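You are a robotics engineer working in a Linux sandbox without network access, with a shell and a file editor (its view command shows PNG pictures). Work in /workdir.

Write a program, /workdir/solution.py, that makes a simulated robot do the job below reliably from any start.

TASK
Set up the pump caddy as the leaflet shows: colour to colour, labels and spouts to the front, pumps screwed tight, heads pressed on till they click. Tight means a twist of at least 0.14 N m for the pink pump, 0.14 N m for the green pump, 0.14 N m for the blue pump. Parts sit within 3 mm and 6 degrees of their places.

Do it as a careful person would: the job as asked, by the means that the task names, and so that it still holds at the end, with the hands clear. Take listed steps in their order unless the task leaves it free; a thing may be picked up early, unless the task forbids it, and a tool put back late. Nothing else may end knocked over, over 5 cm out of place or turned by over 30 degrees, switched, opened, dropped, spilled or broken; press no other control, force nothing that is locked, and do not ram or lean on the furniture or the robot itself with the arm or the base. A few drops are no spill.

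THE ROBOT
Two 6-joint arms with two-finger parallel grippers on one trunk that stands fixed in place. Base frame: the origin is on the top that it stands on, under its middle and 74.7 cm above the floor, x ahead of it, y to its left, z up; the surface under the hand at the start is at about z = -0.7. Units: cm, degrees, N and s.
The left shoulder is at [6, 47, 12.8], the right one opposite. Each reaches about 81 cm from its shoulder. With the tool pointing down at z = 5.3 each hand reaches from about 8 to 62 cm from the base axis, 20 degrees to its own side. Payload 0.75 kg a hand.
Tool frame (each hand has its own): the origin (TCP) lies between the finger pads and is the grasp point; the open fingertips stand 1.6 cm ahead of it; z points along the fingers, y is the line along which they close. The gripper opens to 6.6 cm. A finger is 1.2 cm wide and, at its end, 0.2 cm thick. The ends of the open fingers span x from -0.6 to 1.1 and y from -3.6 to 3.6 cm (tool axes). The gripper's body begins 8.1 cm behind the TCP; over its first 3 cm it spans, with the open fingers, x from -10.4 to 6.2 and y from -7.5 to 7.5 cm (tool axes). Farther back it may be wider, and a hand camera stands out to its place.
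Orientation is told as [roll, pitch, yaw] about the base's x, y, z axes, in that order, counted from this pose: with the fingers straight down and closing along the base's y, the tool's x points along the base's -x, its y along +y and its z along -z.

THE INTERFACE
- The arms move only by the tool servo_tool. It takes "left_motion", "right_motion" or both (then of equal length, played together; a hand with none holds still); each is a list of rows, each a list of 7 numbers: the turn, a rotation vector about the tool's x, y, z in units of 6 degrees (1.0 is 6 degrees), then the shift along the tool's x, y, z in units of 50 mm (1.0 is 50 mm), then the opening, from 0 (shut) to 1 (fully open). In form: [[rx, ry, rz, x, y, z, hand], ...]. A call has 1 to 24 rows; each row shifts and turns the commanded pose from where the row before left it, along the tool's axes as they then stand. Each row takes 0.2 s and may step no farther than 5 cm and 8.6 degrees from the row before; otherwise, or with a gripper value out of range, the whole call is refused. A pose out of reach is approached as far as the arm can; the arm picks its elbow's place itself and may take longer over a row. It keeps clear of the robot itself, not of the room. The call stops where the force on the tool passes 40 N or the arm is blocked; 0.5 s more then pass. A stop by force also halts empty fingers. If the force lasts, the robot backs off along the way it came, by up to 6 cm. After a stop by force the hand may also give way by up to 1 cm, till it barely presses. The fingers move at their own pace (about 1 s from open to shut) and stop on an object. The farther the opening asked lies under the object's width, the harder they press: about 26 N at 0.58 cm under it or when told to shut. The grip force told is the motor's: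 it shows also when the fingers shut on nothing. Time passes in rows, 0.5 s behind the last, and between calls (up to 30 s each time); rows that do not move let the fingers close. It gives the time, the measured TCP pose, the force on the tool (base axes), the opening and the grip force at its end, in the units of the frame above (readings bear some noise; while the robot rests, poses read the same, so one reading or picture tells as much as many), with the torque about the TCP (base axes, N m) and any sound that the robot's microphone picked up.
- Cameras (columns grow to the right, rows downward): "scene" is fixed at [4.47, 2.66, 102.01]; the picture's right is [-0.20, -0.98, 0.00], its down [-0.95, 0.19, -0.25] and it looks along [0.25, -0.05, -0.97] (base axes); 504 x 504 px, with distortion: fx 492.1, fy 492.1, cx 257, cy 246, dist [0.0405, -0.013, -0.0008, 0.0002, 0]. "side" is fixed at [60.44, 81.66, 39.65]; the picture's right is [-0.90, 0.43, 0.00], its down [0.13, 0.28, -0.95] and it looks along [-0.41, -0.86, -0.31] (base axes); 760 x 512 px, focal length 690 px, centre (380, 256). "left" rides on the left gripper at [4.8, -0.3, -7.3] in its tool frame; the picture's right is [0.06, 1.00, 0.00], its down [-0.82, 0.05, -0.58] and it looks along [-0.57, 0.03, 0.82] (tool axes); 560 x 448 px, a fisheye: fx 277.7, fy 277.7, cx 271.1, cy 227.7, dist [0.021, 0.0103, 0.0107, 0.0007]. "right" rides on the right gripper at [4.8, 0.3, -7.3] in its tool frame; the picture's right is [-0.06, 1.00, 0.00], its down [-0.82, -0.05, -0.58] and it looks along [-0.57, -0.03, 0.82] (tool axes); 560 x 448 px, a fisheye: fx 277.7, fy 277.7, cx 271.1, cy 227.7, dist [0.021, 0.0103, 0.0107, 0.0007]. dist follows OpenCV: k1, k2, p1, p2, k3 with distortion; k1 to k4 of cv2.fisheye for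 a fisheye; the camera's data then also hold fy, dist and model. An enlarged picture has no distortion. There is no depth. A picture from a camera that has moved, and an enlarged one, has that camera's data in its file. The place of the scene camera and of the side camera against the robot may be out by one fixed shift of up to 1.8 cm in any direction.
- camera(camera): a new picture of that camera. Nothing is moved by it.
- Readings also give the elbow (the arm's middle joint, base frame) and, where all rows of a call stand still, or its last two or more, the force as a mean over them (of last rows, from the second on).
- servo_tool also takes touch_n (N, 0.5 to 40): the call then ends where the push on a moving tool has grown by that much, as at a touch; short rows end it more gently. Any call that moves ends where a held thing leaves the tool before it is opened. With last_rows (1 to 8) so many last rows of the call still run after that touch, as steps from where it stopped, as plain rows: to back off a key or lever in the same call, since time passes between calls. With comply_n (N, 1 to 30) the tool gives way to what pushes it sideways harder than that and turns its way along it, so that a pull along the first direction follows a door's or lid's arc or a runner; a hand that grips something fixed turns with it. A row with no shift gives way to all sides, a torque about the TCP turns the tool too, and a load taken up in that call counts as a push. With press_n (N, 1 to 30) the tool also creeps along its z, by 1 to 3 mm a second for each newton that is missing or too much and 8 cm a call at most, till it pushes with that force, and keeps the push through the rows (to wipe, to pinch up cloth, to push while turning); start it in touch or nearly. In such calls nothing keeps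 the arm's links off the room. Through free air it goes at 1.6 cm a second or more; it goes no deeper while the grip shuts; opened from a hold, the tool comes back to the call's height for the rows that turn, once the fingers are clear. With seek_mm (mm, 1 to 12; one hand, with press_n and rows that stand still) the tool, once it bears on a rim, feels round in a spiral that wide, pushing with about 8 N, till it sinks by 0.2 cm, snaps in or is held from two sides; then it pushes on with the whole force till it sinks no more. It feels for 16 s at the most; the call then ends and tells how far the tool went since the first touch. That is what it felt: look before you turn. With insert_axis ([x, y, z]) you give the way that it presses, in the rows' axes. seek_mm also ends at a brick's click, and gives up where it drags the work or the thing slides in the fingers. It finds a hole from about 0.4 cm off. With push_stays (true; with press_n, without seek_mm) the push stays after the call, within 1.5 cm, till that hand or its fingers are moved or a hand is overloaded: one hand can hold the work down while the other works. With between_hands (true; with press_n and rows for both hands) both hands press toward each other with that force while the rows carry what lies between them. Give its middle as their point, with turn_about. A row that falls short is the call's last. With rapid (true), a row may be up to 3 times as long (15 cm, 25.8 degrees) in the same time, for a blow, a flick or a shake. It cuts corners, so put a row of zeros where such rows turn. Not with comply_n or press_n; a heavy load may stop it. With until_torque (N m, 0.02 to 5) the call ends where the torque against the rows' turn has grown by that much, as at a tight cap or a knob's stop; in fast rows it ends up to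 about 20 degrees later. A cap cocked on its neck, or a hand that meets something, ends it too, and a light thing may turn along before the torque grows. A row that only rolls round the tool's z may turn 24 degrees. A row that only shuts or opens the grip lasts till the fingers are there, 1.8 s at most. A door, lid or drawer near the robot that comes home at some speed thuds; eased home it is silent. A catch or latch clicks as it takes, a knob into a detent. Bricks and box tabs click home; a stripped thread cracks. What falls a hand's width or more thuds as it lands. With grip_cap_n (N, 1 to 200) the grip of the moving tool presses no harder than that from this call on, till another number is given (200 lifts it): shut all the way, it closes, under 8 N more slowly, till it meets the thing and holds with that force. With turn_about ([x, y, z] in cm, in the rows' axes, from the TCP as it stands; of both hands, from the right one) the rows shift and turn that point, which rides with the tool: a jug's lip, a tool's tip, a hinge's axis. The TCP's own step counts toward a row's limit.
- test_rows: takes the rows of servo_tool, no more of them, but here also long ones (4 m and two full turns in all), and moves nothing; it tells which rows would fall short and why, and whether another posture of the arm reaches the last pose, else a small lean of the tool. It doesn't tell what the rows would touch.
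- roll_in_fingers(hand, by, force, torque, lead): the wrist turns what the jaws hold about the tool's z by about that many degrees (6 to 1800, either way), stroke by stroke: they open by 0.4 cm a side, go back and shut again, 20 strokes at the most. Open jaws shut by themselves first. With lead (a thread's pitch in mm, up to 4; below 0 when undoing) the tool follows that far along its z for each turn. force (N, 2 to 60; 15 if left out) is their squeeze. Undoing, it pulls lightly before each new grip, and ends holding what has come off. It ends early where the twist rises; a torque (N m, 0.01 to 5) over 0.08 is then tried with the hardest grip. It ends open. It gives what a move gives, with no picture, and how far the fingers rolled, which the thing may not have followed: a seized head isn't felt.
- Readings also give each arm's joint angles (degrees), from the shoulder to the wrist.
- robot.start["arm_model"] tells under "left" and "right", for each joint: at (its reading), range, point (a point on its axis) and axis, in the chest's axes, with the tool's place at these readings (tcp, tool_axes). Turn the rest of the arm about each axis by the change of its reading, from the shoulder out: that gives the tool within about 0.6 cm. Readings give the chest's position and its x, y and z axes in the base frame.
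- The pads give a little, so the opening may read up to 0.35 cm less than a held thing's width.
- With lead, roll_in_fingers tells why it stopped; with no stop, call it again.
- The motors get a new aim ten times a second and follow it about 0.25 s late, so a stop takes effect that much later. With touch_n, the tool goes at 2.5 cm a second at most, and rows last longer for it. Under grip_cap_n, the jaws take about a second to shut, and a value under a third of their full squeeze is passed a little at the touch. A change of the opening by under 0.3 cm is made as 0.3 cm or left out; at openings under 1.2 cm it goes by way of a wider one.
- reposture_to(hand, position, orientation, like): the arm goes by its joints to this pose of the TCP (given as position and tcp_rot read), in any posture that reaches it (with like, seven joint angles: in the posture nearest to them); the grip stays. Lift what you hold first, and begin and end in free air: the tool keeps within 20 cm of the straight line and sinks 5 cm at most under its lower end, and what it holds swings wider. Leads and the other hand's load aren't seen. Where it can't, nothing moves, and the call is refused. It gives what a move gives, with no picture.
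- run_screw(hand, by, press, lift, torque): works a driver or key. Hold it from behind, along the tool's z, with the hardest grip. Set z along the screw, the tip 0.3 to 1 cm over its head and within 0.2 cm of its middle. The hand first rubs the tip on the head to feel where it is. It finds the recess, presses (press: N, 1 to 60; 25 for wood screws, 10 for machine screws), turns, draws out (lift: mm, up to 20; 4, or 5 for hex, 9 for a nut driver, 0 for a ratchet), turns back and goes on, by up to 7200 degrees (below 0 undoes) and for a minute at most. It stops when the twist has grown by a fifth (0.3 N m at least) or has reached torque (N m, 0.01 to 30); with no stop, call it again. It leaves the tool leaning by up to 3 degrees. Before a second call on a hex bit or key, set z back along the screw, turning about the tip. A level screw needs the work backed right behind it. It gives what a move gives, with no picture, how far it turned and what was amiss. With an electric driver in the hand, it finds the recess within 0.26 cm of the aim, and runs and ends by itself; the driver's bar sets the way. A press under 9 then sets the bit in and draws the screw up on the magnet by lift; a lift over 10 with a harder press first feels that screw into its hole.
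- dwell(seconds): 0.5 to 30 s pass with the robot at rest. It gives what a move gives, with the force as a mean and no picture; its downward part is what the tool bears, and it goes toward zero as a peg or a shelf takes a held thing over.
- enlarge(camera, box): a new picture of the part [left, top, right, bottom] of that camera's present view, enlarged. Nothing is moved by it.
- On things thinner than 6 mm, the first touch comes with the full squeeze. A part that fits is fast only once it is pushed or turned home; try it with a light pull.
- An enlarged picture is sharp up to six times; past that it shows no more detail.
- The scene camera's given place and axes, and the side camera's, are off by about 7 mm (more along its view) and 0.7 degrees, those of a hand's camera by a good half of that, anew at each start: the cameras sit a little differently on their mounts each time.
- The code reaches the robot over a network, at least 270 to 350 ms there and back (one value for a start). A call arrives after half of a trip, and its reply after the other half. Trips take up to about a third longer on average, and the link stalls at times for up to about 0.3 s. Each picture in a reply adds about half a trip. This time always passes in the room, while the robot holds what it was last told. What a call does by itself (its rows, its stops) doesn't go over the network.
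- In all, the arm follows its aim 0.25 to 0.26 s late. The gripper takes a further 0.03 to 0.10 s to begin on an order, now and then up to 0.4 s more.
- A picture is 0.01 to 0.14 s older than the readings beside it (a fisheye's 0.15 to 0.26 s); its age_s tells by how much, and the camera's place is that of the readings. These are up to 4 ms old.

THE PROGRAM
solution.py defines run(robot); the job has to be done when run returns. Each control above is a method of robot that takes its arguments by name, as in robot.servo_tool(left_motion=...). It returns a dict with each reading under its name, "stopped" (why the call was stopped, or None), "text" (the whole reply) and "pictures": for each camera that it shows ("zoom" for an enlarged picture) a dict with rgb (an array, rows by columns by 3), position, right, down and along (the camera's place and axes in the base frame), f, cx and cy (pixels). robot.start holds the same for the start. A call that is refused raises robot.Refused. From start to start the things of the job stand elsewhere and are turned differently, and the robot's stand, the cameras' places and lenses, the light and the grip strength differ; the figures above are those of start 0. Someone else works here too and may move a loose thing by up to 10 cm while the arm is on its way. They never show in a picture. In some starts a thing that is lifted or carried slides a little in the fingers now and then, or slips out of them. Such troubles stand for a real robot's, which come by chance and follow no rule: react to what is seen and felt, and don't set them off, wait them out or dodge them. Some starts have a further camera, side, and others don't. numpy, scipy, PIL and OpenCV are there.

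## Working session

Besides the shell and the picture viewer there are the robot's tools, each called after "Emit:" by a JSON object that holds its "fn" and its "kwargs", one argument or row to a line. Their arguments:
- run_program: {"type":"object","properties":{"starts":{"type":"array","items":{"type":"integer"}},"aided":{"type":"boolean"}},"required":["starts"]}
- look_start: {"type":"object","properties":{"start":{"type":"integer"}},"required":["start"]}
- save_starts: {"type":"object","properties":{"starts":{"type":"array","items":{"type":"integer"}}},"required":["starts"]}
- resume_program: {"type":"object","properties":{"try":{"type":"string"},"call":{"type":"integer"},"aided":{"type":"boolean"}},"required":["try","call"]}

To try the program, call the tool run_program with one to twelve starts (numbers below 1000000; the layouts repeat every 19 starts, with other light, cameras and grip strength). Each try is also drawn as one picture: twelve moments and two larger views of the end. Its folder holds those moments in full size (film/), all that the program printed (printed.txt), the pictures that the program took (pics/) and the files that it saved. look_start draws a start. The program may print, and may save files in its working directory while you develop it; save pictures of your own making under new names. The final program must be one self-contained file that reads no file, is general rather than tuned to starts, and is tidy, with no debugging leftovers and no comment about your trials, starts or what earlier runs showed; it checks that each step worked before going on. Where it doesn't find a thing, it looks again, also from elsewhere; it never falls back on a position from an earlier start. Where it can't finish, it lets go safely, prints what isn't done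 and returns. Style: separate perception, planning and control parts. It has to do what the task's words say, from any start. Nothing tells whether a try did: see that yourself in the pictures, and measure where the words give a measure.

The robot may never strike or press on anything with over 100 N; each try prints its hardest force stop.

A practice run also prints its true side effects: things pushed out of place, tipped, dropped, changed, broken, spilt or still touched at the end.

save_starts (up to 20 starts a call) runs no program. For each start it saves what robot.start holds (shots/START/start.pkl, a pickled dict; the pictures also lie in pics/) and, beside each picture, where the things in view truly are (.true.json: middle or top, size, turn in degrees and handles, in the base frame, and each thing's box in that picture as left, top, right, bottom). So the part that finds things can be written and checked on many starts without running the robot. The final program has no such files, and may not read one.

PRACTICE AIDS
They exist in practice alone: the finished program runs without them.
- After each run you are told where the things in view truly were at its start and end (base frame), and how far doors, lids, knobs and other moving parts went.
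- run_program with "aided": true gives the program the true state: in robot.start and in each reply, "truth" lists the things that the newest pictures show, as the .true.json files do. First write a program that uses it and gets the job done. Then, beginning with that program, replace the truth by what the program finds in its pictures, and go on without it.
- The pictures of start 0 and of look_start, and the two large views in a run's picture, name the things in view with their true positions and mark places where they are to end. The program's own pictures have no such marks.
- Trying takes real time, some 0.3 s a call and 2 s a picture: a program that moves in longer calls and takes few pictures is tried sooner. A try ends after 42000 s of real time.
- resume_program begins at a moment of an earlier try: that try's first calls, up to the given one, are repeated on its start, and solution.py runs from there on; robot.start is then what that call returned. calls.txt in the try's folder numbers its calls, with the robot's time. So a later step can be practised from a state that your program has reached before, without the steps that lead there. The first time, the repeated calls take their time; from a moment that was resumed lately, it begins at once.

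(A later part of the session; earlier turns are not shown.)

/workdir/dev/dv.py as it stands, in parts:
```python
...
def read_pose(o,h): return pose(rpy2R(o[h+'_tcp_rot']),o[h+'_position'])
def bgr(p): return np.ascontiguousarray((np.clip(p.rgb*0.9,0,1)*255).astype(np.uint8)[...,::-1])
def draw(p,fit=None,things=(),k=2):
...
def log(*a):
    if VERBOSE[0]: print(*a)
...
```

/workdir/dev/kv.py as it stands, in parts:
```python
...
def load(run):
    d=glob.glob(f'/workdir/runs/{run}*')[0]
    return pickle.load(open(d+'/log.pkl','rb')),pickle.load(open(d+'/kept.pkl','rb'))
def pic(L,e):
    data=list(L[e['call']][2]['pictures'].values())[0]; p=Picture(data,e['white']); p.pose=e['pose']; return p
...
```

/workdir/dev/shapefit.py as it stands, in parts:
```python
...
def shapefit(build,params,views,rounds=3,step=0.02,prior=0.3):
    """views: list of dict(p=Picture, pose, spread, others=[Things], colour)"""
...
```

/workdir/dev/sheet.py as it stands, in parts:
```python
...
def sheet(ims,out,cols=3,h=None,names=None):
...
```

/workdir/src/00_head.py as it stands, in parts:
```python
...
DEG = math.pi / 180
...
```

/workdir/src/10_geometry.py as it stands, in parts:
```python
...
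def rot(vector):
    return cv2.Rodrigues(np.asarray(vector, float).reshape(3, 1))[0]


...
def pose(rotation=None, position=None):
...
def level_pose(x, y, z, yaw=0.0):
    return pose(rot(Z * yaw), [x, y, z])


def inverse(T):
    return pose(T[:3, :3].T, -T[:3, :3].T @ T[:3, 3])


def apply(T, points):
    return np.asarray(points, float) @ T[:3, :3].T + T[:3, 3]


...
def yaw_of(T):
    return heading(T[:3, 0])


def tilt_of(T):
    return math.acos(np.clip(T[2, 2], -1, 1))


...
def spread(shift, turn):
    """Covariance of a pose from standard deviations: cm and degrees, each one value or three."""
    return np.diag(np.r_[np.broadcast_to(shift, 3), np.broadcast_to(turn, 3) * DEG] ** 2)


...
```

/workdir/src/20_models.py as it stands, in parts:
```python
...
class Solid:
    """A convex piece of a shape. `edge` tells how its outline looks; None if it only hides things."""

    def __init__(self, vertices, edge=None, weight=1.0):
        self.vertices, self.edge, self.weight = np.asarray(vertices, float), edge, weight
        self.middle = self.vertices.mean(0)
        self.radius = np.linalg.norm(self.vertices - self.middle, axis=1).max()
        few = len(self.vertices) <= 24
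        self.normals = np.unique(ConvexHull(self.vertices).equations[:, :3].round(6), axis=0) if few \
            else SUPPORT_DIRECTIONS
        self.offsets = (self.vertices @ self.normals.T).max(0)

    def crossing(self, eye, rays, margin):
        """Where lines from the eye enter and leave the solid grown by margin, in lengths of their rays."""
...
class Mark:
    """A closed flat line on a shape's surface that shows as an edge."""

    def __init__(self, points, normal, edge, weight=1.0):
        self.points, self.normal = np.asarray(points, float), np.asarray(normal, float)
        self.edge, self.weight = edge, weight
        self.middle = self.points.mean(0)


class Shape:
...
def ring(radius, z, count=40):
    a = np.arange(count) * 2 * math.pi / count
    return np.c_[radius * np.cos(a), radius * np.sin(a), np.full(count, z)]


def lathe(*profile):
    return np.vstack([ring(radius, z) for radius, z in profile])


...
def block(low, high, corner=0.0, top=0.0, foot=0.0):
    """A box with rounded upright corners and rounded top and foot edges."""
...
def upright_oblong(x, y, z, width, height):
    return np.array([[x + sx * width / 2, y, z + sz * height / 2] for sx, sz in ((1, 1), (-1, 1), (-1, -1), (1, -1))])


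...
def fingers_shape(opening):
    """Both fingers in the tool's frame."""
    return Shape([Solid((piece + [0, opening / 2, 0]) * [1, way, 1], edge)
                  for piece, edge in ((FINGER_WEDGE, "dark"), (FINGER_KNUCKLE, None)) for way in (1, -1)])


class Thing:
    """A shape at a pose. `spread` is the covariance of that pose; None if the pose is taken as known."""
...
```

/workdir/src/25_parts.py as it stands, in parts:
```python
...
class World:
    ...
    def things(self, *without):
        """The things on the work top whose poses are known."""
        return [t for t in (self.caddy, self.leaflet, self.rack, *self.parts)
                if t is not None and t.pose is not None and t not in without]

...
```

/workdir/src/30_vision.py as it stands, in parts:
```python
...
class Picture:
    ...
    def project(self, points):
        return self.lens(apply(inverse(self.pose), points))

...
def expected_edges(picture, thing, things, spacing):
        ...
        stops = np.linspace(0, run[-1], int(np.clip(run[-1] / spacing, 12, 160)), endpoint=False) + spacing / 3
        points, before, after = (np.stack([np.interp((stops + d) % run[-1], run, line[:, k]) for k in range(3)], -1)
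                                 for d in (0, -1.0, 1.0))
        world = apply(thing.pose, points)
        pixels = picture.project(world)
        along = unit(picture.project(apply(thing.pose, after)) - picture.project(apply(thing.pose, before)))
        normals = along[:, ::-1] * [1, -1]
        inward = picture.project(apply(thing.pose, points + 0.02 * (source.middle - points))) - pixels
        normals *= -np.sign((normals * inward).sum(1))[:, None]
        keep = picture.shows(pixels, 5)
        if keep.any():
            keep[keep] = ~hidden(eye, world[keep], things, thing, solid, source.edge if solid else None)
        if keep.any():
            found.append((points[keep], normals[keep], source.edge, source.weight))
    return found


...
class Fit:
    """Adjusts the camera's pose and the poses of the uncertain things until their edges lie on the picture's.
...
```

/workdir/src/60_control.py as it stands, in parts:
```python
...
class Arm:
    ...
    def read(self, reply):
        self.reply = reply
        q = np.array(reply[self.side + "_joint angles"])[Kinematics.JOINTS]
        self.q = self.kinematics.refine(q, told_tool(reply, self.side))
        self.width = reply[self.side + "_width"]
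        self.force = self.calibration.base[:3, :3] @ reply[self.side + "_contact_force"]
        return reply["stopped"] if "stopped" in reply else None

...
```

View /workdir/v/a.png

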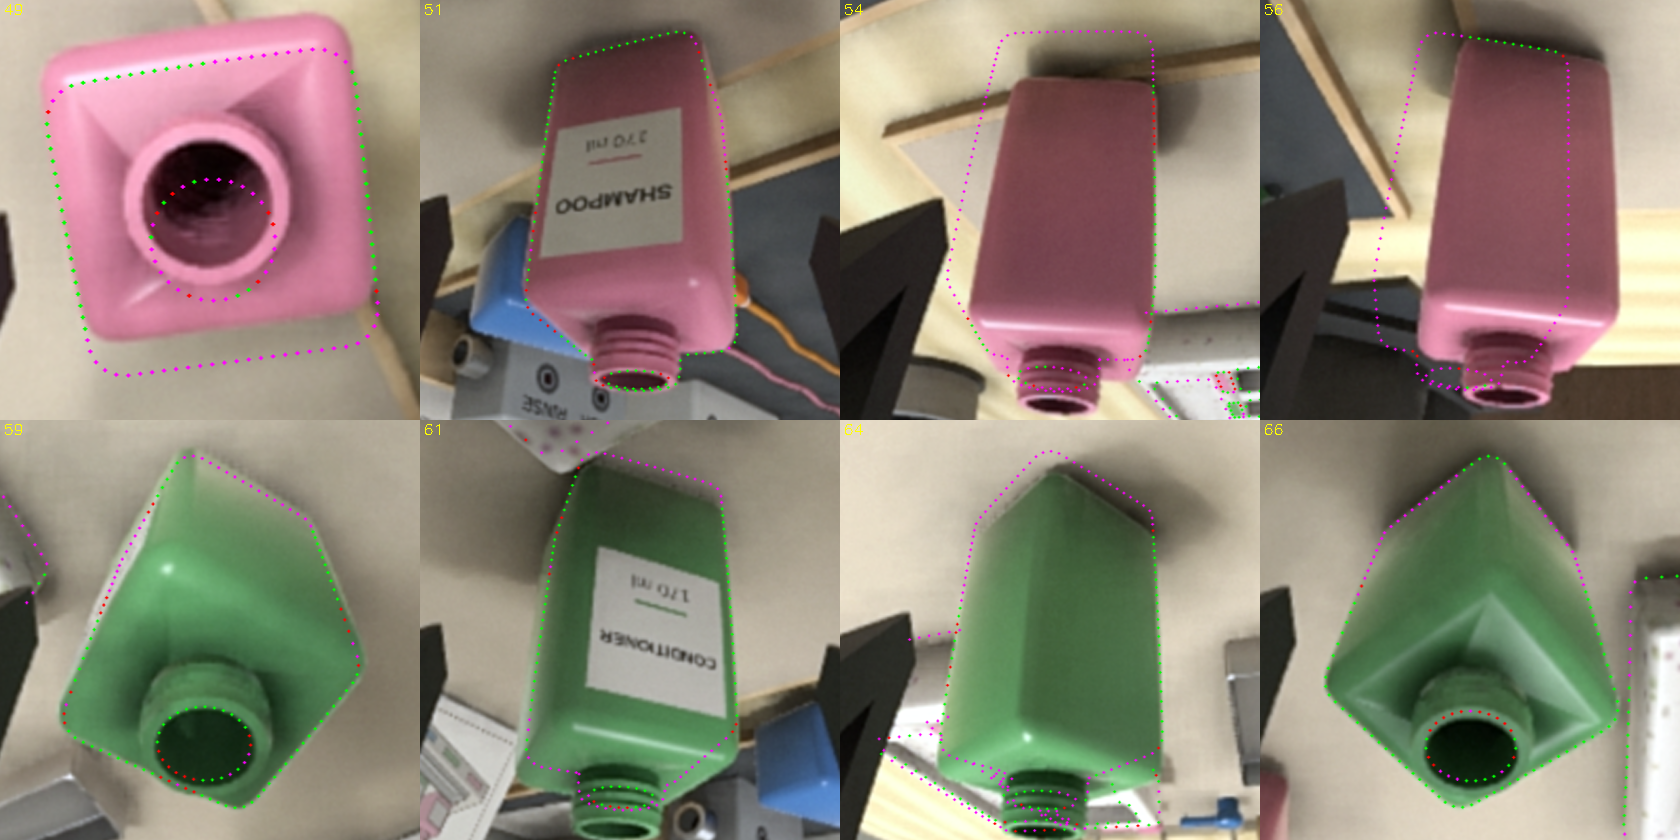

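```bash
cd /workdir/dev && cat > t13.py <<'EOF'
from kv import *
L,K=load('010_start0')
T={}
for c,k,o in L:
    for t in o.get('truth') or []: T[t['name']]=t
for n,t in T.items(): print(n,{k:v for k,v in t.items() if k not in('name','box')})
EOF
python3 t13.py | cut -c1-260; ls ../runs/010_start0*; cat ../shots/0/pics/000_scene.true.json | head -c 1500
```

```text
pink shampoo bottle {'centre': [31.1, 24.8, 5.4], 'size': [4.9, 4.9, 10.5], 'yaw': -28.0, 'tilt': 0, 'foot_top_z': [0.2, 10.7]}
green conditioner bottle {'centre': [39.6, 11.2, 5.4], 'size': [4.9, 4.9, 10.5], 'yaw': -67.0, 'tilt': 0, 'foot_top_z': [0.2, 10.7]}
blue body wash bottle {'centre': [42.5, 31.8, 2.6], 'size': [4.9, 4.9, 10.5], 'yaw': 99.0, 'tilt': 90, 'foot_top_z': [0.2, 5.1]}
drip trough {'centre': [43.8, -5.8, 1.2], 'size': [16.0, 3.8, 2.0], 'yaw': -99.0, 'tilt': 0, 'foot_top_z': [0.2, 2.2]}
pink pump {'centre': [22.7, -28.5, 6.4], 'size': [3.2, 3.2, 11.2], 'yaw': -99.0, 'tilt': 0, 'foot_top_z': [0.8, 12.0]}
pink pump head {'centre': [29.3, -21.4, 1.3], 'size': [2.5, 5.5, 2.3], 'yaw': -99.0, 'tilt': 0, 'foot_top_z': [0.2, 2.5]}
green pump {'centre': [36.5, -30.5, 6.4], 'size': [3.2, 3.2, 11.2], 'yaw': -99.0, 'tilt': 0, 'foot_top_z': [0.8, 12.0]}
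green pump head {'centre': [22.4, -20.3, 1.3], 'size': [2.5, 5.5, 2.3], 'yaw': -99.0, 'tilt': 0, 'foot_top_z': [0.2, 2.5]}
blue pump {'centre': [29.6, -29.5, 6.4], 'size': [3.2, 3.2, 11.2], 'yaw': -99.0, 'tilt': 0, 'foot_top_z': [0.8, 12.0]}
blue pump head {'centre': [36.2, -22.4, 1.3], 'size': [2.5, 5.5, 2.3], 'yaw': -99.0, 'tilt': 0, 'foot_top_z': [0.2, 2.5]}
pump caddy {'centre': [29.4, -3.7, 2.0], 'size': [22.5, 12.5, 3.6], 'yaw': -99.0, 'tilt': 0, 'foot_top_z': [0.2, 3.8]}
caddy work board {'centre': [45.2, -6.1, 3.9], 'size': [60.0, 54.0, 9.3], 'yaw': -99.0, 'tilt': 0, 'foot_top_z': [-0.7, 8.6]}
caddy leaflet {'centre': [62.8, -2.6, 13.4], 'size': [42.0, 19.3, 26.5], 'yaw': -99.0, 'tilt': 0, 'foot_top_z': [0.2, 26.7]}
orange coupling {'centre': [37.5, 37.3, 1.0], 'size': [1.6, 1.6, 4.1], 'yaw': -106.0, 'tilt': 90, 'foot_top_z': [0.2, 1.8]}
green coupling {'centre': [28.2, 38.7, 1.0], 'size': [1.6, 1.6, 4.1], 'yaw': -106.0, 'tilt': 90, 'foot_top_z': [0.2, 1.8]}
inlet block {'centre': [54.4, 38.6, 4.1], 'size': [16.1, 6.0, 7.8], 'yaw': -99.0, 'tilt': 0, 'foot_top_z': [0.2, 8.0]}
blue coupling {'centre': [33.7, 43.9, 1.0], 'size': [1.6, 1.6, 4.1], 'yaw': -106.0, 'tilt': 90, 'foot_top_z': [0.2, 1.8]}
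pink coupling {'centre': [43.0, 42.5, 1.0], 'size': [1.6, 1.6, 4.1], 'yaw': -106.0, 'tilt': 90, 'foot_top_z': [0.2, 1.8]}
blue pyjama shorts {'centre': [24.1, -64.5, 2.6], 'corners': [[12.5, -58.8, -0.6], [25.2, -77.4, -0.4], [37.5, -66.2, 0.0], [31.8, -53.2, 0.3]], 'top_z': 11.3, 'own_corners': [[22.4, -69.0, -0.6], [34.1, -70.2, -0.6], [37.1, -59.6, -0.3], [22.7, -54.9, -0.4]],
dosing pump {'centre': [56.4, 60.5, 5.6], 'size': [19.0, 8.5, 10.9], 'yaw': -99.0, 'tilt': 0, 'foot_top_z': [0.2, 11.1]}
calls.txt
film
film.png
kept.pkl
log.pkl
log.txt
pics
printed.txt
solution.py
{"time_s": 0.0, "things": [{"name": "pink shampoo bottle", "centre": [31.1, 24.8, 5.4], "size": [4.9, 4.9, 10.5], "yaw": -28.0, "tilt": 0, "foot_top_z": [0.2, 10.7], "box": [124, 257, 157, 288]}, {"name": "green conditioner bottle", "centre": [39.6, 11.2, 5.4], "size": [4.9, 4.9, 10.5], "yaw": -67.0, "tilt": 0, "foot_top_z": [0.2, 10.7], "box": [192, 209, 215, 239]}, {"name": "blue body wash bottle", "centre": [42.5, 31.8, 2.6], "size": [4.9, 4.9, 10.5], "yaw": 99.0, "tilt": 90, "foot_top_z": [0.2, 5.1], "box": [74, 207, 127, 246]}, {"name": "drip trough", "centre": [43.8, -5.8, 1.2], "size": [16.0, 3.8, 2.0], "yaw": -99.0, "tilt": 0, "foot_top_z": [0.2, 2.2], "box": [237, 181, 312, 202]}, {"name": "pink pump", "centre": [22.7, -28.5, 6.4], "size": [3.2, 3.2, 11.2], "yaw": -99.0, "tilt": 0, "foot_top_z": [0.8, 12.0], "box": [403, 246, 422, 264]}, {"name": "pink pump head", "centre": [29.3, -21.4, 1.3], "size": [2.5, 5.5, 2.3], "yaw": -99.0, "tilt": 0, "foot_top_z": [0.2, 2.5], "box": [353, 227, 366, 253]}, {"name": "green pump", "centre": [36.5, -30.5, 6.4], "size": [3.2, 3.2, 11.2], "yaw": -99.0, "tilt": 0, "foot_top_z": [0.8, 12.0], "box": [399, 182, 412, 196]}, {"name": "green pump head", "centre":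 [22.4, -20.3, 1.3], "size": [2.5, 5.5, 2.3], "yaw": -99.0, "tilt": 0, "foot_top_z": [0.2, 2.5], "box": [357, 259, 369, 286]}, {"name": "blue pump", "centre": [29.6, -29.5, 6.4], "size": [3.2, 3.2, 11.2], "yaw": -99.0, "tilt": 0, "foot_top_z": [0.8, 12.0], "box": [398, 212, 417, 
```

```bash
cd /workdir/dev && cat > t14.py <<'EOF'
from kv import *
from shapefit import shapefit
views=[]
def build(P,c):
    half=2.45
    body=np.vstack([block([-half,-half,0],[half,half,P['sh']],P['corner'],P['top'],P['foot'])])
    marks=[Mark(ring(P['mouth'],10.5),Z,'dark'),Mark(upright_oblong(0,-half-0.02,P['lz'],P['lw'],P['lh']),-Y,'light')]
    return Shape([Solid(body,c),Solid(lathe((P['neck'],P['sh']),(P['neck'],10.2),(P['lip'],10.5)),c)],marks)
P=dict(sh=9.2,corner=.6,top=.5,foot=.4,mouth=.87,lz=5.2,lw=3.7,lh=4.0,neck=1.16,lip=1.1)
ims=[]
for run in('010_start0','010_start4'):
    L,K=load(run)
    for e in K:
        n,T,_=e['things'][0]
        if 'bottle' not in n: continue
        p=pic(L,e); c=n.split()[0]
        first=[x for x in K if x['things'][0][0]==n][0]['things'][0][1]
        T0=level_pose(*first[:2,3],0,yaw_of(first))
        fing=Thing('f',fingers_shape(6.6),p.pose@inverse(inverse(read_pose(L[e['call']][2],'left'))@e['told']),seen=False)
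        best=None
        for k in range(4):
            f=Fit(p,[Thing('t',build(P,c),T0@pose(rot(Z*k*math.pi/2)),spread(1.0,[1,1,5])),fing],None,(50,30,16,8,4,2.5),4)
            if best is None or f.count['t']-0.3*f.count['t']/f.support['t']>best[0]: best=(f.count['t']-0.3*f.count['t']/f.support['t'],f,k)
        f=best[1]; print(run,e['call'],c,best[2],'sup %.2f'%f.support['t'],f.poses['t'][:3,3],round(yaw_of(f.poses['t'])/DEG,1),round(tilt_of(f.poses['t'])/DEG,1))
        if f.support['t']>0.45: views.append(dict(p=p,pose=f.poses['t'],spread=spread(0.5,[1,1,5]),others=[fing],colour=c))
P=shapefit(build,P,views)
for v in views:
    f=v['fit'];im=draw(v['p'],f,k=3);px=v['p'].project(apply(v['last'],f.things[0].shape.vertices))*3
    c=((px.min(0)+px.max(0))/2).astype(int);r=int(np.ptp(px,axis=0).max()/2+30);im=cv2.copyMakeBorder(im,r,r,r,r,0)[c[1]:c[1]+2*r,c[0]:c[0]+2*r];ims.append(im)
sheet(ims,'/workdir/v/a.png',4,400)
EOF
time python3 t14.py
```

```text
Traceback (most recent call last):
  File "/workdir/dev/t14.py", line 19, in <module>
    fing=Thing('f',fingers_shape(6.6),p.pose@inverse(inverse(read_pose(L[e['call']][2],'left'))@e['told']),seen=False)
                                                             ~~~~~~~~~^^^^^^^^^^^^^^^^^^^^^^^^
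  File "/workdir/dev/dv.py", line 6, in read_pose
    def read_pose(o,h): return pose(rpy2R(o[h+'_tcp_rot']),o[h+'_position'])
                                          ~^^^^^^^^^^^^^^
KeyError: 'left_tcp_rot'

real	0m0.371s
user	0m0.515s
sys	0m0.049s
```

View /workdir/v/a.png

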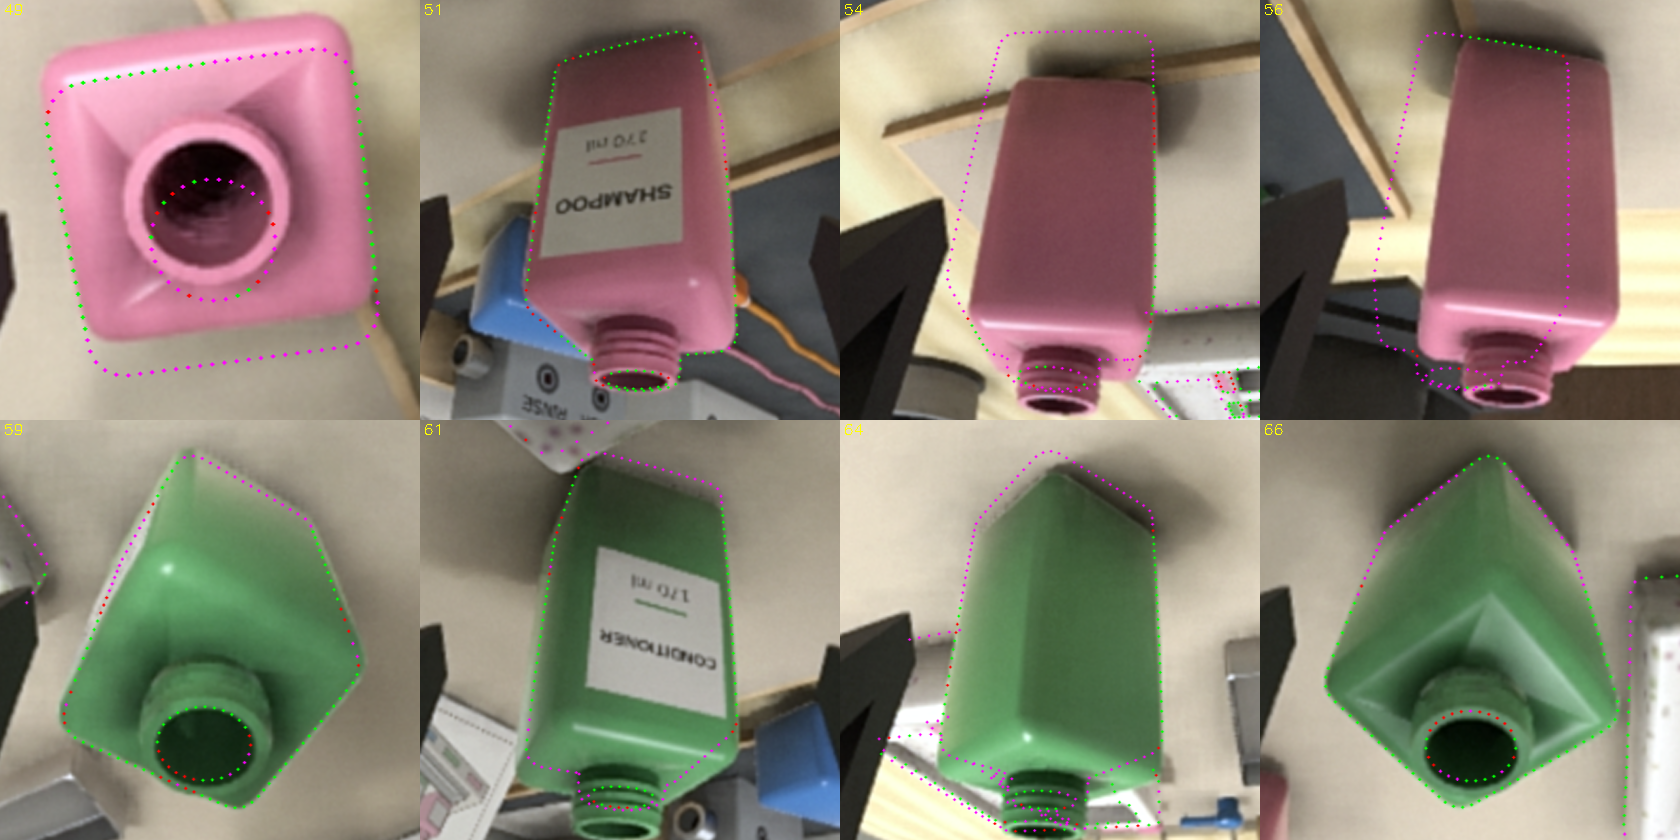

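```bash
cd /workdir && python3 - <<'EOF'
import re
p='src/20_models.py'; s=open(p).read()
s=s.replace('''    """A closed flat line on a shape's surface that shows as an edge."""

    def __init__(self, points, normal, edge, weight=1.0):
        self.points, self.normal = np.asarray(points, float), np.asarray(normal, float)
        self.edge, self.weight = edge, weight
''','''    """A closed flat line on a shape's surface that shows as an edge. With `way` -1 the look is that of its outside."""

    def __init__(self, points, normal, edge, weight=1.0, way=1):
        self.points, self.normal = np.asarray(points, float), np.asarray(normal, float)
        self.edge, self.weight, self.way = edge, weight, way
''')
s=s.replace('''    """A convex piece of a shape. `edge` tells how its outline looks; None if it only hides things."""

''','''    """A convex piece of a shape. `edge` tells how its outline looks; None if it only hides things."""

    way = 1

''')
open(p,'w').write(s)
p='src/30_vision.py'; s=open(p).read()
s=s.replace("normals *= -np.sign((normals * inward).sum(1))[:, None]","normals *= -source.way * np.sign((normals * inward).sum(1))[:, None]")
open(p,'w').write(s)
EOF
cd dev && cat >> kv.py <<'EOF'
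EOF
sed -i "s/p.pose@inverse(inverse(read_pose(L\[e\['call'\]\]\[2\],'left'))@e\['told'\])/p.pose@inverse(inverse(read_pose(L[0][2],'left'))@Picture(L[0][2]['pictures']['left']).told)/; s/-Y,'light')/-Y,c,way=-1)/" t14.py && time python3 t14.py
```

```text
010_start0 49 pink 0 sup 0.94 [-28.53  -3.63  -0.42] 70.8 0.9
010_start0 51 pink 2 sup 0.76 [-29.45  -3.26  -0.30] -105.9 1.2
010_start0 54 pink 0 sup 0.86 [-27.64  -3.14  -0.13] 70.8 1.0
010_start0 56 pink 2 sup 0.86 [-28.20  -3.61   0.11] -108.6 0.6
010_start0 59 green 2 sup 0.54 [-16.19   8.23  -0.66] -147.6 0.6
010_start0 61 green 0 sup 0.61 [-17.18   8.04  -0.10] 33.4 1.2
010_start0 64 green 1 sup 0.75 [-15.46   7.76   0.14] 120.6 1.0
010_start0 66 green 3 sup 0.59 [-16.18   7.72  -0.42] -58.0 1.3
010_start4 50 pink 0 sup 0.93 [-30.26  14.66  -0.21] 44.1 0.4
010_start4 52 pink 3 sup 0.80 [-30.50  15.00   0.24] -46.0 0.8
010_start4 54 pink 3 sup 0.75 [-30.66  14.02   0.03] -45.7 0.8
010_start4 57 pink 1 sup 0.68 [-30.04  15.54   0.45] 132.8 0.3
010_start4 59 green 0 sup 0.84 [-29.07  -5.48  -0.22] 33.0 1.1
010_start4 61 green 3 sup 0.91 [-29.36  -5.45   0.23] -56.8 0.6
010_start4 64 green 1 sup 0.69 [-28.59  -5.82   0.15] 126.1 0.6
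010_start4 67 green 2 sup 0.77 [-29.81  -6.18  -0.04] -147.3 1.1
round 0 median |res| 0.355 1595
round 1 median |res| 0.321 1600
round 2 median |res| 0.313 1597
sh=9.098(0.024), corner=0.605(0.022), top=0.547(0.046), foot=0.467(0.057), mouth=0.886(0.005), lz=5.200(0.300), lw=3.690(0.039), lh=4.000(0.300), neck=1.171(0.011), lip=1.086(0.020)
real	0m5.612s
user	0m5.494s
sys	0m0.294s
```

```bash
cd /workdir/dev && cat >> t14.py <<'EOF'
groups={}
for v in views: groups.setdefault((v['colour'],round(v['last'][0,3]/8),round(v['last'][1,3]/8)),[]).append(v)
for g in groups.values():
    m=np.mean([apply(v['last'],[0,0,6]) for v in g],0); m[2]=6
    for v in g: print(v['colour'],'eye',v['p'].pose[:3,3],'in cam',v['p'].pose[:3,:3].T@(apply(v['last'],[0,0,6])-m),'dist',np.linalg.norm(m-v['p'].pose[:3,3]).round(1))
EOF
python3 t14.py | tail -16; python3 - <<'EOF'
import pickle
for r in('010_start0','010_start4'):
    L=pickle.load(open(f'/workdir/runs/{r}/log.pkl','rb'))
    print({k:v for k,v in L[0][2]['pictures']['left'].items() if k!='rgb'})
EOF
grep "calib\|mount" ../runs/010_start4/log.txt
```

```text
pink eye [-29.87  -4.96  21.57] in cam [-0.25 -0.09  0.29] dist 15.7
pink eye [-17.86 -11.56  14.53] in cam [ 0.21  0.07  0.77] dist 16.0
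pink eye [-25.87  11.32  14.52] in cam [ 0.49  0.13  0.08] dist 17.3
pink eye [-41.83   2.88  14.41] in cam [ 0.00 -0.12  0.06] dist 17.6
green eye [-19.81   1.98  19.21] in cam [ 0.05 -0.03  0.55] dist 14.9
green eye [-5.49 -0.85 14.51] in cam [ 0.39  0.32  0.87] dist 16.3
green eye [-29.49  13.15  14.19] in cam [-0.01  0.50  0.74] dist 16.4
green eye [-15.06  15.35  19.73] in cam [ 0.08  0.08  0.33] dist 15.7
pink eye [-30.96  12.46  21.35] in cam [-0.13 -0.07  0.06] dist 15.5
pink eye [-19.25   6.16  14.50] in cam [ 0.03  0.31  0.09] dist 16.4
pink eye [-16.57  19.66  14.03] in cam [ 0.58  0.29  0.38] dist 16.7
pink eye [-32.45   1.12  14.17] in cam [-0.22  0.74  0.48] dist 16.1
green eye [-31.46  -7.45  21.51] in cam [ 0.14  0.15  0.18] dist 15.8
green eye [-22.29 -17.57  14.32] in cam [-0.01  0.39  0.19] dist 16.0
green eye [-39.85   3.56  14.35] in cam [ 0.29  0.35  0.38] dist 16.4
green eye [-15.91  -0.82  14.35] in cam [ 0.25  0.26  0.52] dist 16.5
{'position': array([30.2 ,  6.25, 29.47]), 'right': array([-0.0582,  0.9982,  0.015 ]), 'down': array([0.8219, 0.0393, 0.5683]), 'along': array([ 0.5667,  0.0454, -0.8227]), 'f': 277.7, 'cx': 271.1, 'cy': 227.7, 'fy': 277.7, 'dist': array([0.021 , 0.0103, 0.0107, 0.0007]), 'model': 'fisheye', 'age_s': 0.231}
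{'position': array([29.32, 10.14, 30.04]), 'right': array([-0.059 ,  0.9982,  0.0094]), 'down': array([0.8213, 0.0432, 0.5689]), 'along': array([ 0.5675,  0.0413, -0.8224]), 'f': 277.7, 'cx': 271.1, 'cy': 227.7, 'fy': 277.7, 'dist': array([0.021 , 0.0103, 0.0107, 0.0007]), 'model': 'fisheye', 'age_s': 0.189}
[21] mount sup 0.89 [ 0.01  0.18 -0.45 -0.08  0.11  0.74]
[28] calib [ 0.32  0.75 -1.72 -2.35 -1.57  3.95  0.00 -0.23 -0.10  1.17  0.24 -0.00] [ 1.88 -3.04  1.23 -0.00  0.00  0.01] [ 0.05  0.19 -0.53  0.01  0.01  0.02]
[31] mount sup 0.88 [-0.14 -0.10  0.30 -0.02 -0.26  0.16]
[39] calib [-0.22 -0.14 -0.15  2.27  3.01  1.34  0.00  0.09 -0.02 -0.05  0.02 -0.00] [ 2.00 -0.00  0.71  0.00 -0.00 -0.00] [-0.14 -0.10  0.30  0.00 -0.00  0.00]
```

View /workdir/v/a.png

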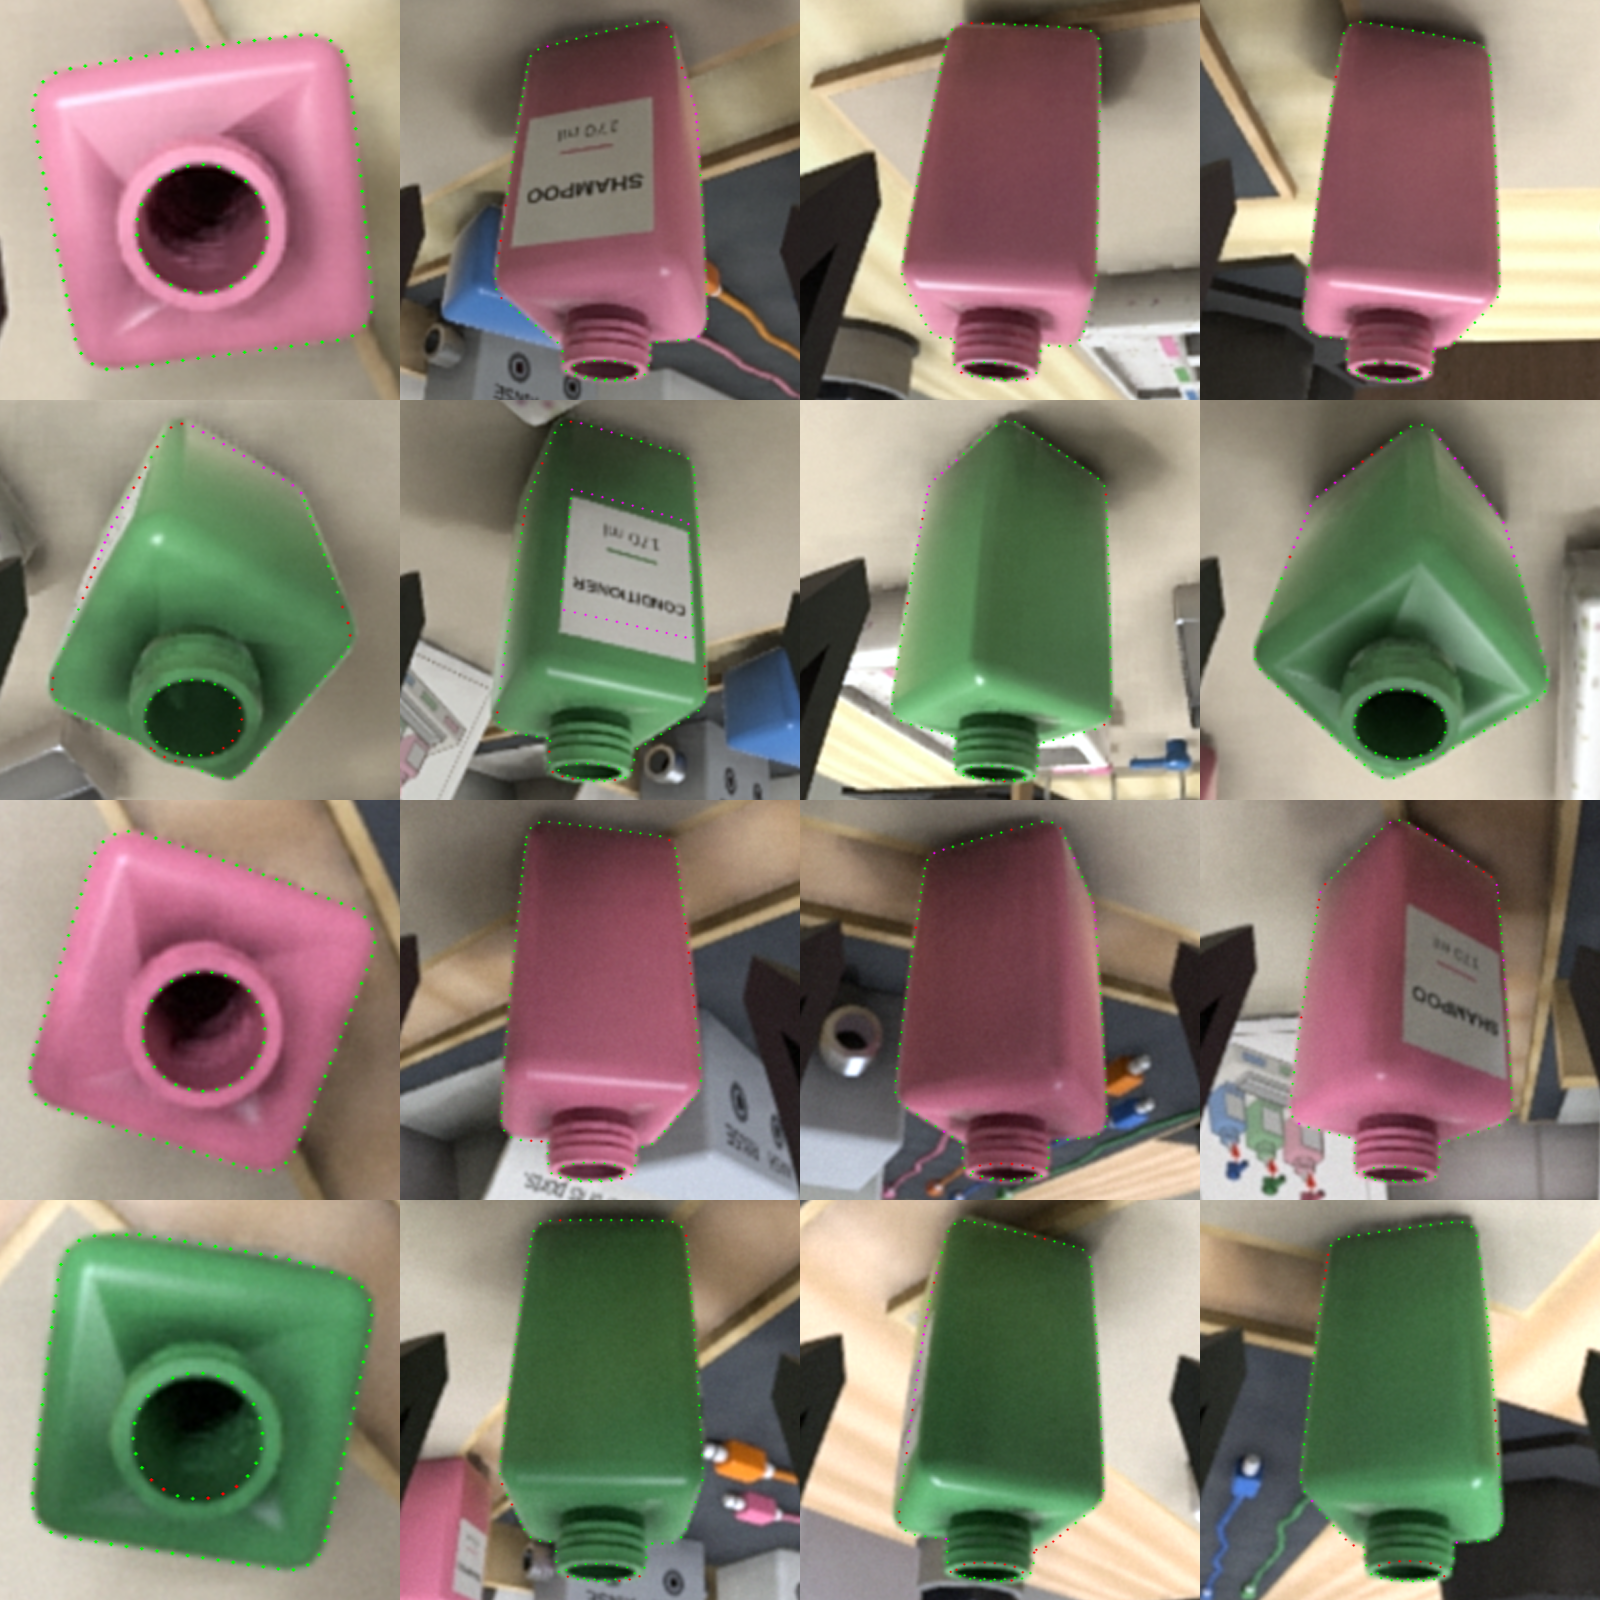

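```bash
cd /workdir/dev && sed -i "s/half=2.45/half=P['half']/; s/^P=dict(sh=9.2,corner=.6,top=.5,foot=.4,mouth=.87,lz=5.2,lw=3.7,lh=4.0/P=dict(half=2.41,sh=9.1,corner=.6,top=.5,foot=.45,mouth=.87,lz=5.7,lw=3.65,lh=4.3/" t14.py && python3 t14.py | tail -20
```

```text
round 0 median |res| 0.312 1709
round 1 median |res| 0.272 1723
round 2 median |res| 0.258 1720
half=2.423(0.017), sh=9.085(0.024), corner=0.603(0.024), top=0.566(0.044), foot=0.541(0.107), mouth=0.875(0.007), lz=5.754(0.040), lw=3.667(0.035), lh=4.280(0.037), neck=1.158(0.014), lip=1.104(0.017)
pink eye [-29.87  -4.96  21.57] in cam [-0.23 -0.09  0.07] dist 15.7
pink eye [-17.86 -11.56  14.53] in cam [ 0.21  0.07  0.70] dist 16.0
pink eye [-25.87  11.32  14.52] in cam [ 0.47  0.14 -0.03] dist 17.3
pink eye [-41.83   2.88  14.41] in cam [ 0.00 -0.05  0.03] dist 17.5
green eye [-19.81   1.98  19.21] in cam [ 0.03  0.00  0.21] dist 14.9
green eye [-5.49 -0.85 14.51] in cam [ 0.35  0.30  0.67] dist 16.3
green eye [-29.49  13.15  14.19] in cam [ 0.04  0.48  0.56] dist 16.4
green eye [-15.06  15.35  19.73] in cam [ 0.09  0.07  0.08] dist 15.7
pink eye [-30.96  12.46  21.35] in cam [-0.06 -0.04 -0.13] dist 15.5
pink eye [-19.25   6.16  14.50] in cam [ 0.06  0.32 -0.06] dist 16.4
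pink eye [-16.57  19.66  14.03] in cam [ 0.52  0.33  0.26] dist 16.6
pink eye [-32.45   1.12  14.17] in cam [-0.16  0.76  0.47] dist 16.1
green eye [-31.46  -7.45  21.51] in cam [ 0.20  0.16 -0.05] dist 15.8
green eye [-22.29 -17.57  14.32] in cam [ 0.01  0.39  0.04] dist 16.0
green eye [-39.85   3.56  14.35] in cam [ 0.41  0.34  0.36] dist 16.5
green eye [-15.91  -0.82  14.35] in cam [ 0.22  0.30  0.52] dist 16.4
```

```bash
cd /workdir/dev && python3 kv.py 010_start0 4 400 1 pump
```

```text
(no output)
```

View /workdir/v/a.png

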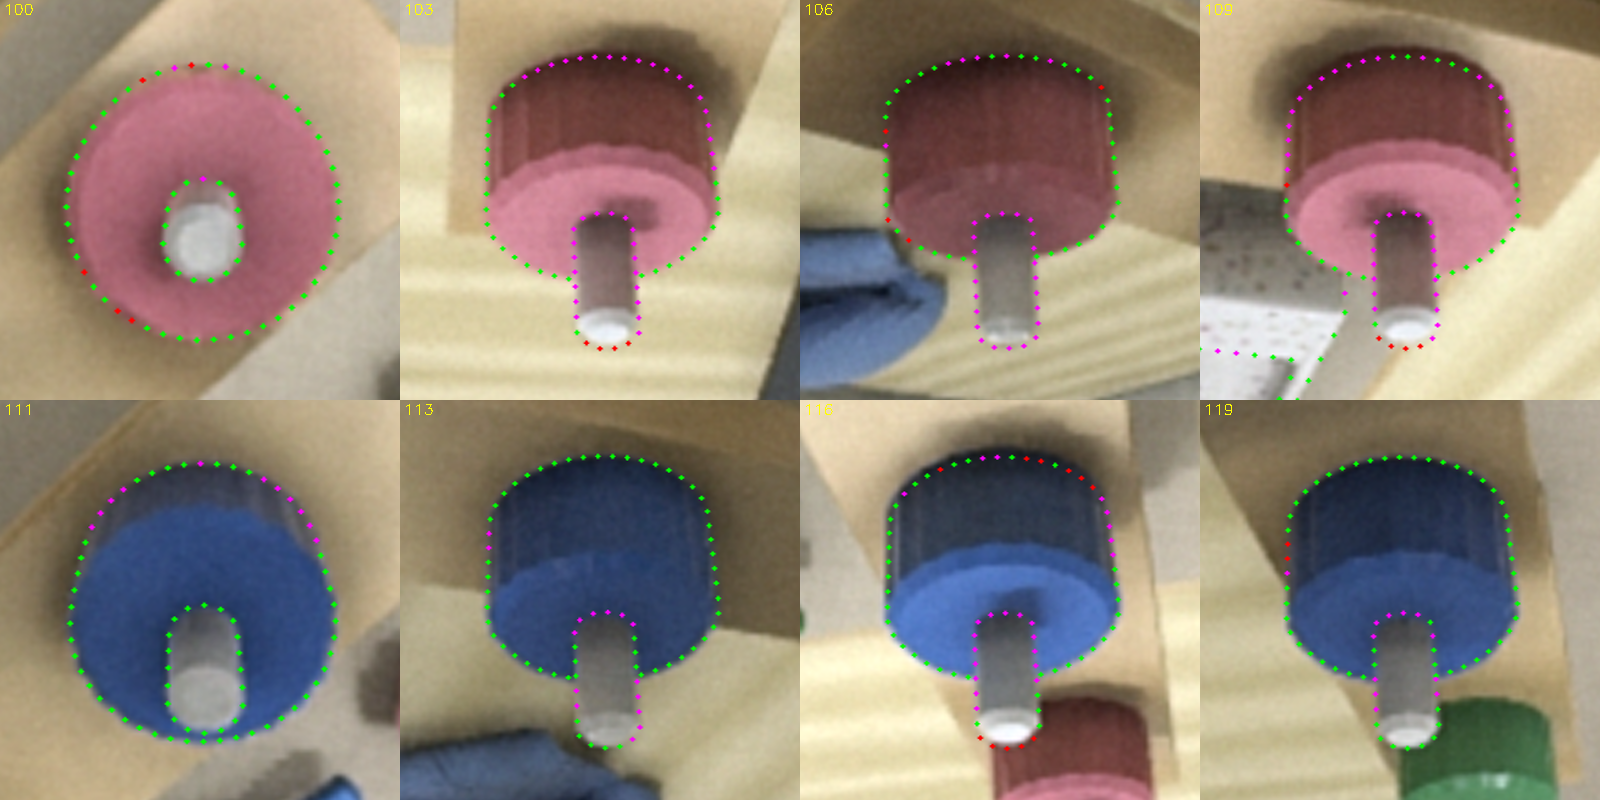

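```bash
cd /workdir/dev && cat > t15.py <<'EOF'
from kv import *
ims=[]
for run,calls in(('010_start0',(43,45,70,72,75)),('010_start4',None)):
    L,K=load(run)
    for e in K:
        if e['things'][0][0]=='trough' and (calls is None or e['call'] in calls):
            p=pic(L,e); ims.append(cv2.resize(bgr(p)[60:400,30:530],None,fx=1.3,fy=1.3,interpolation=cv2.INTER_CUBIC))
sheet(ims[:5]+ims[6:7],'/workdir/v/a.png',2,0)
EOF
python3 t15.py
```

```text
(no output)
```

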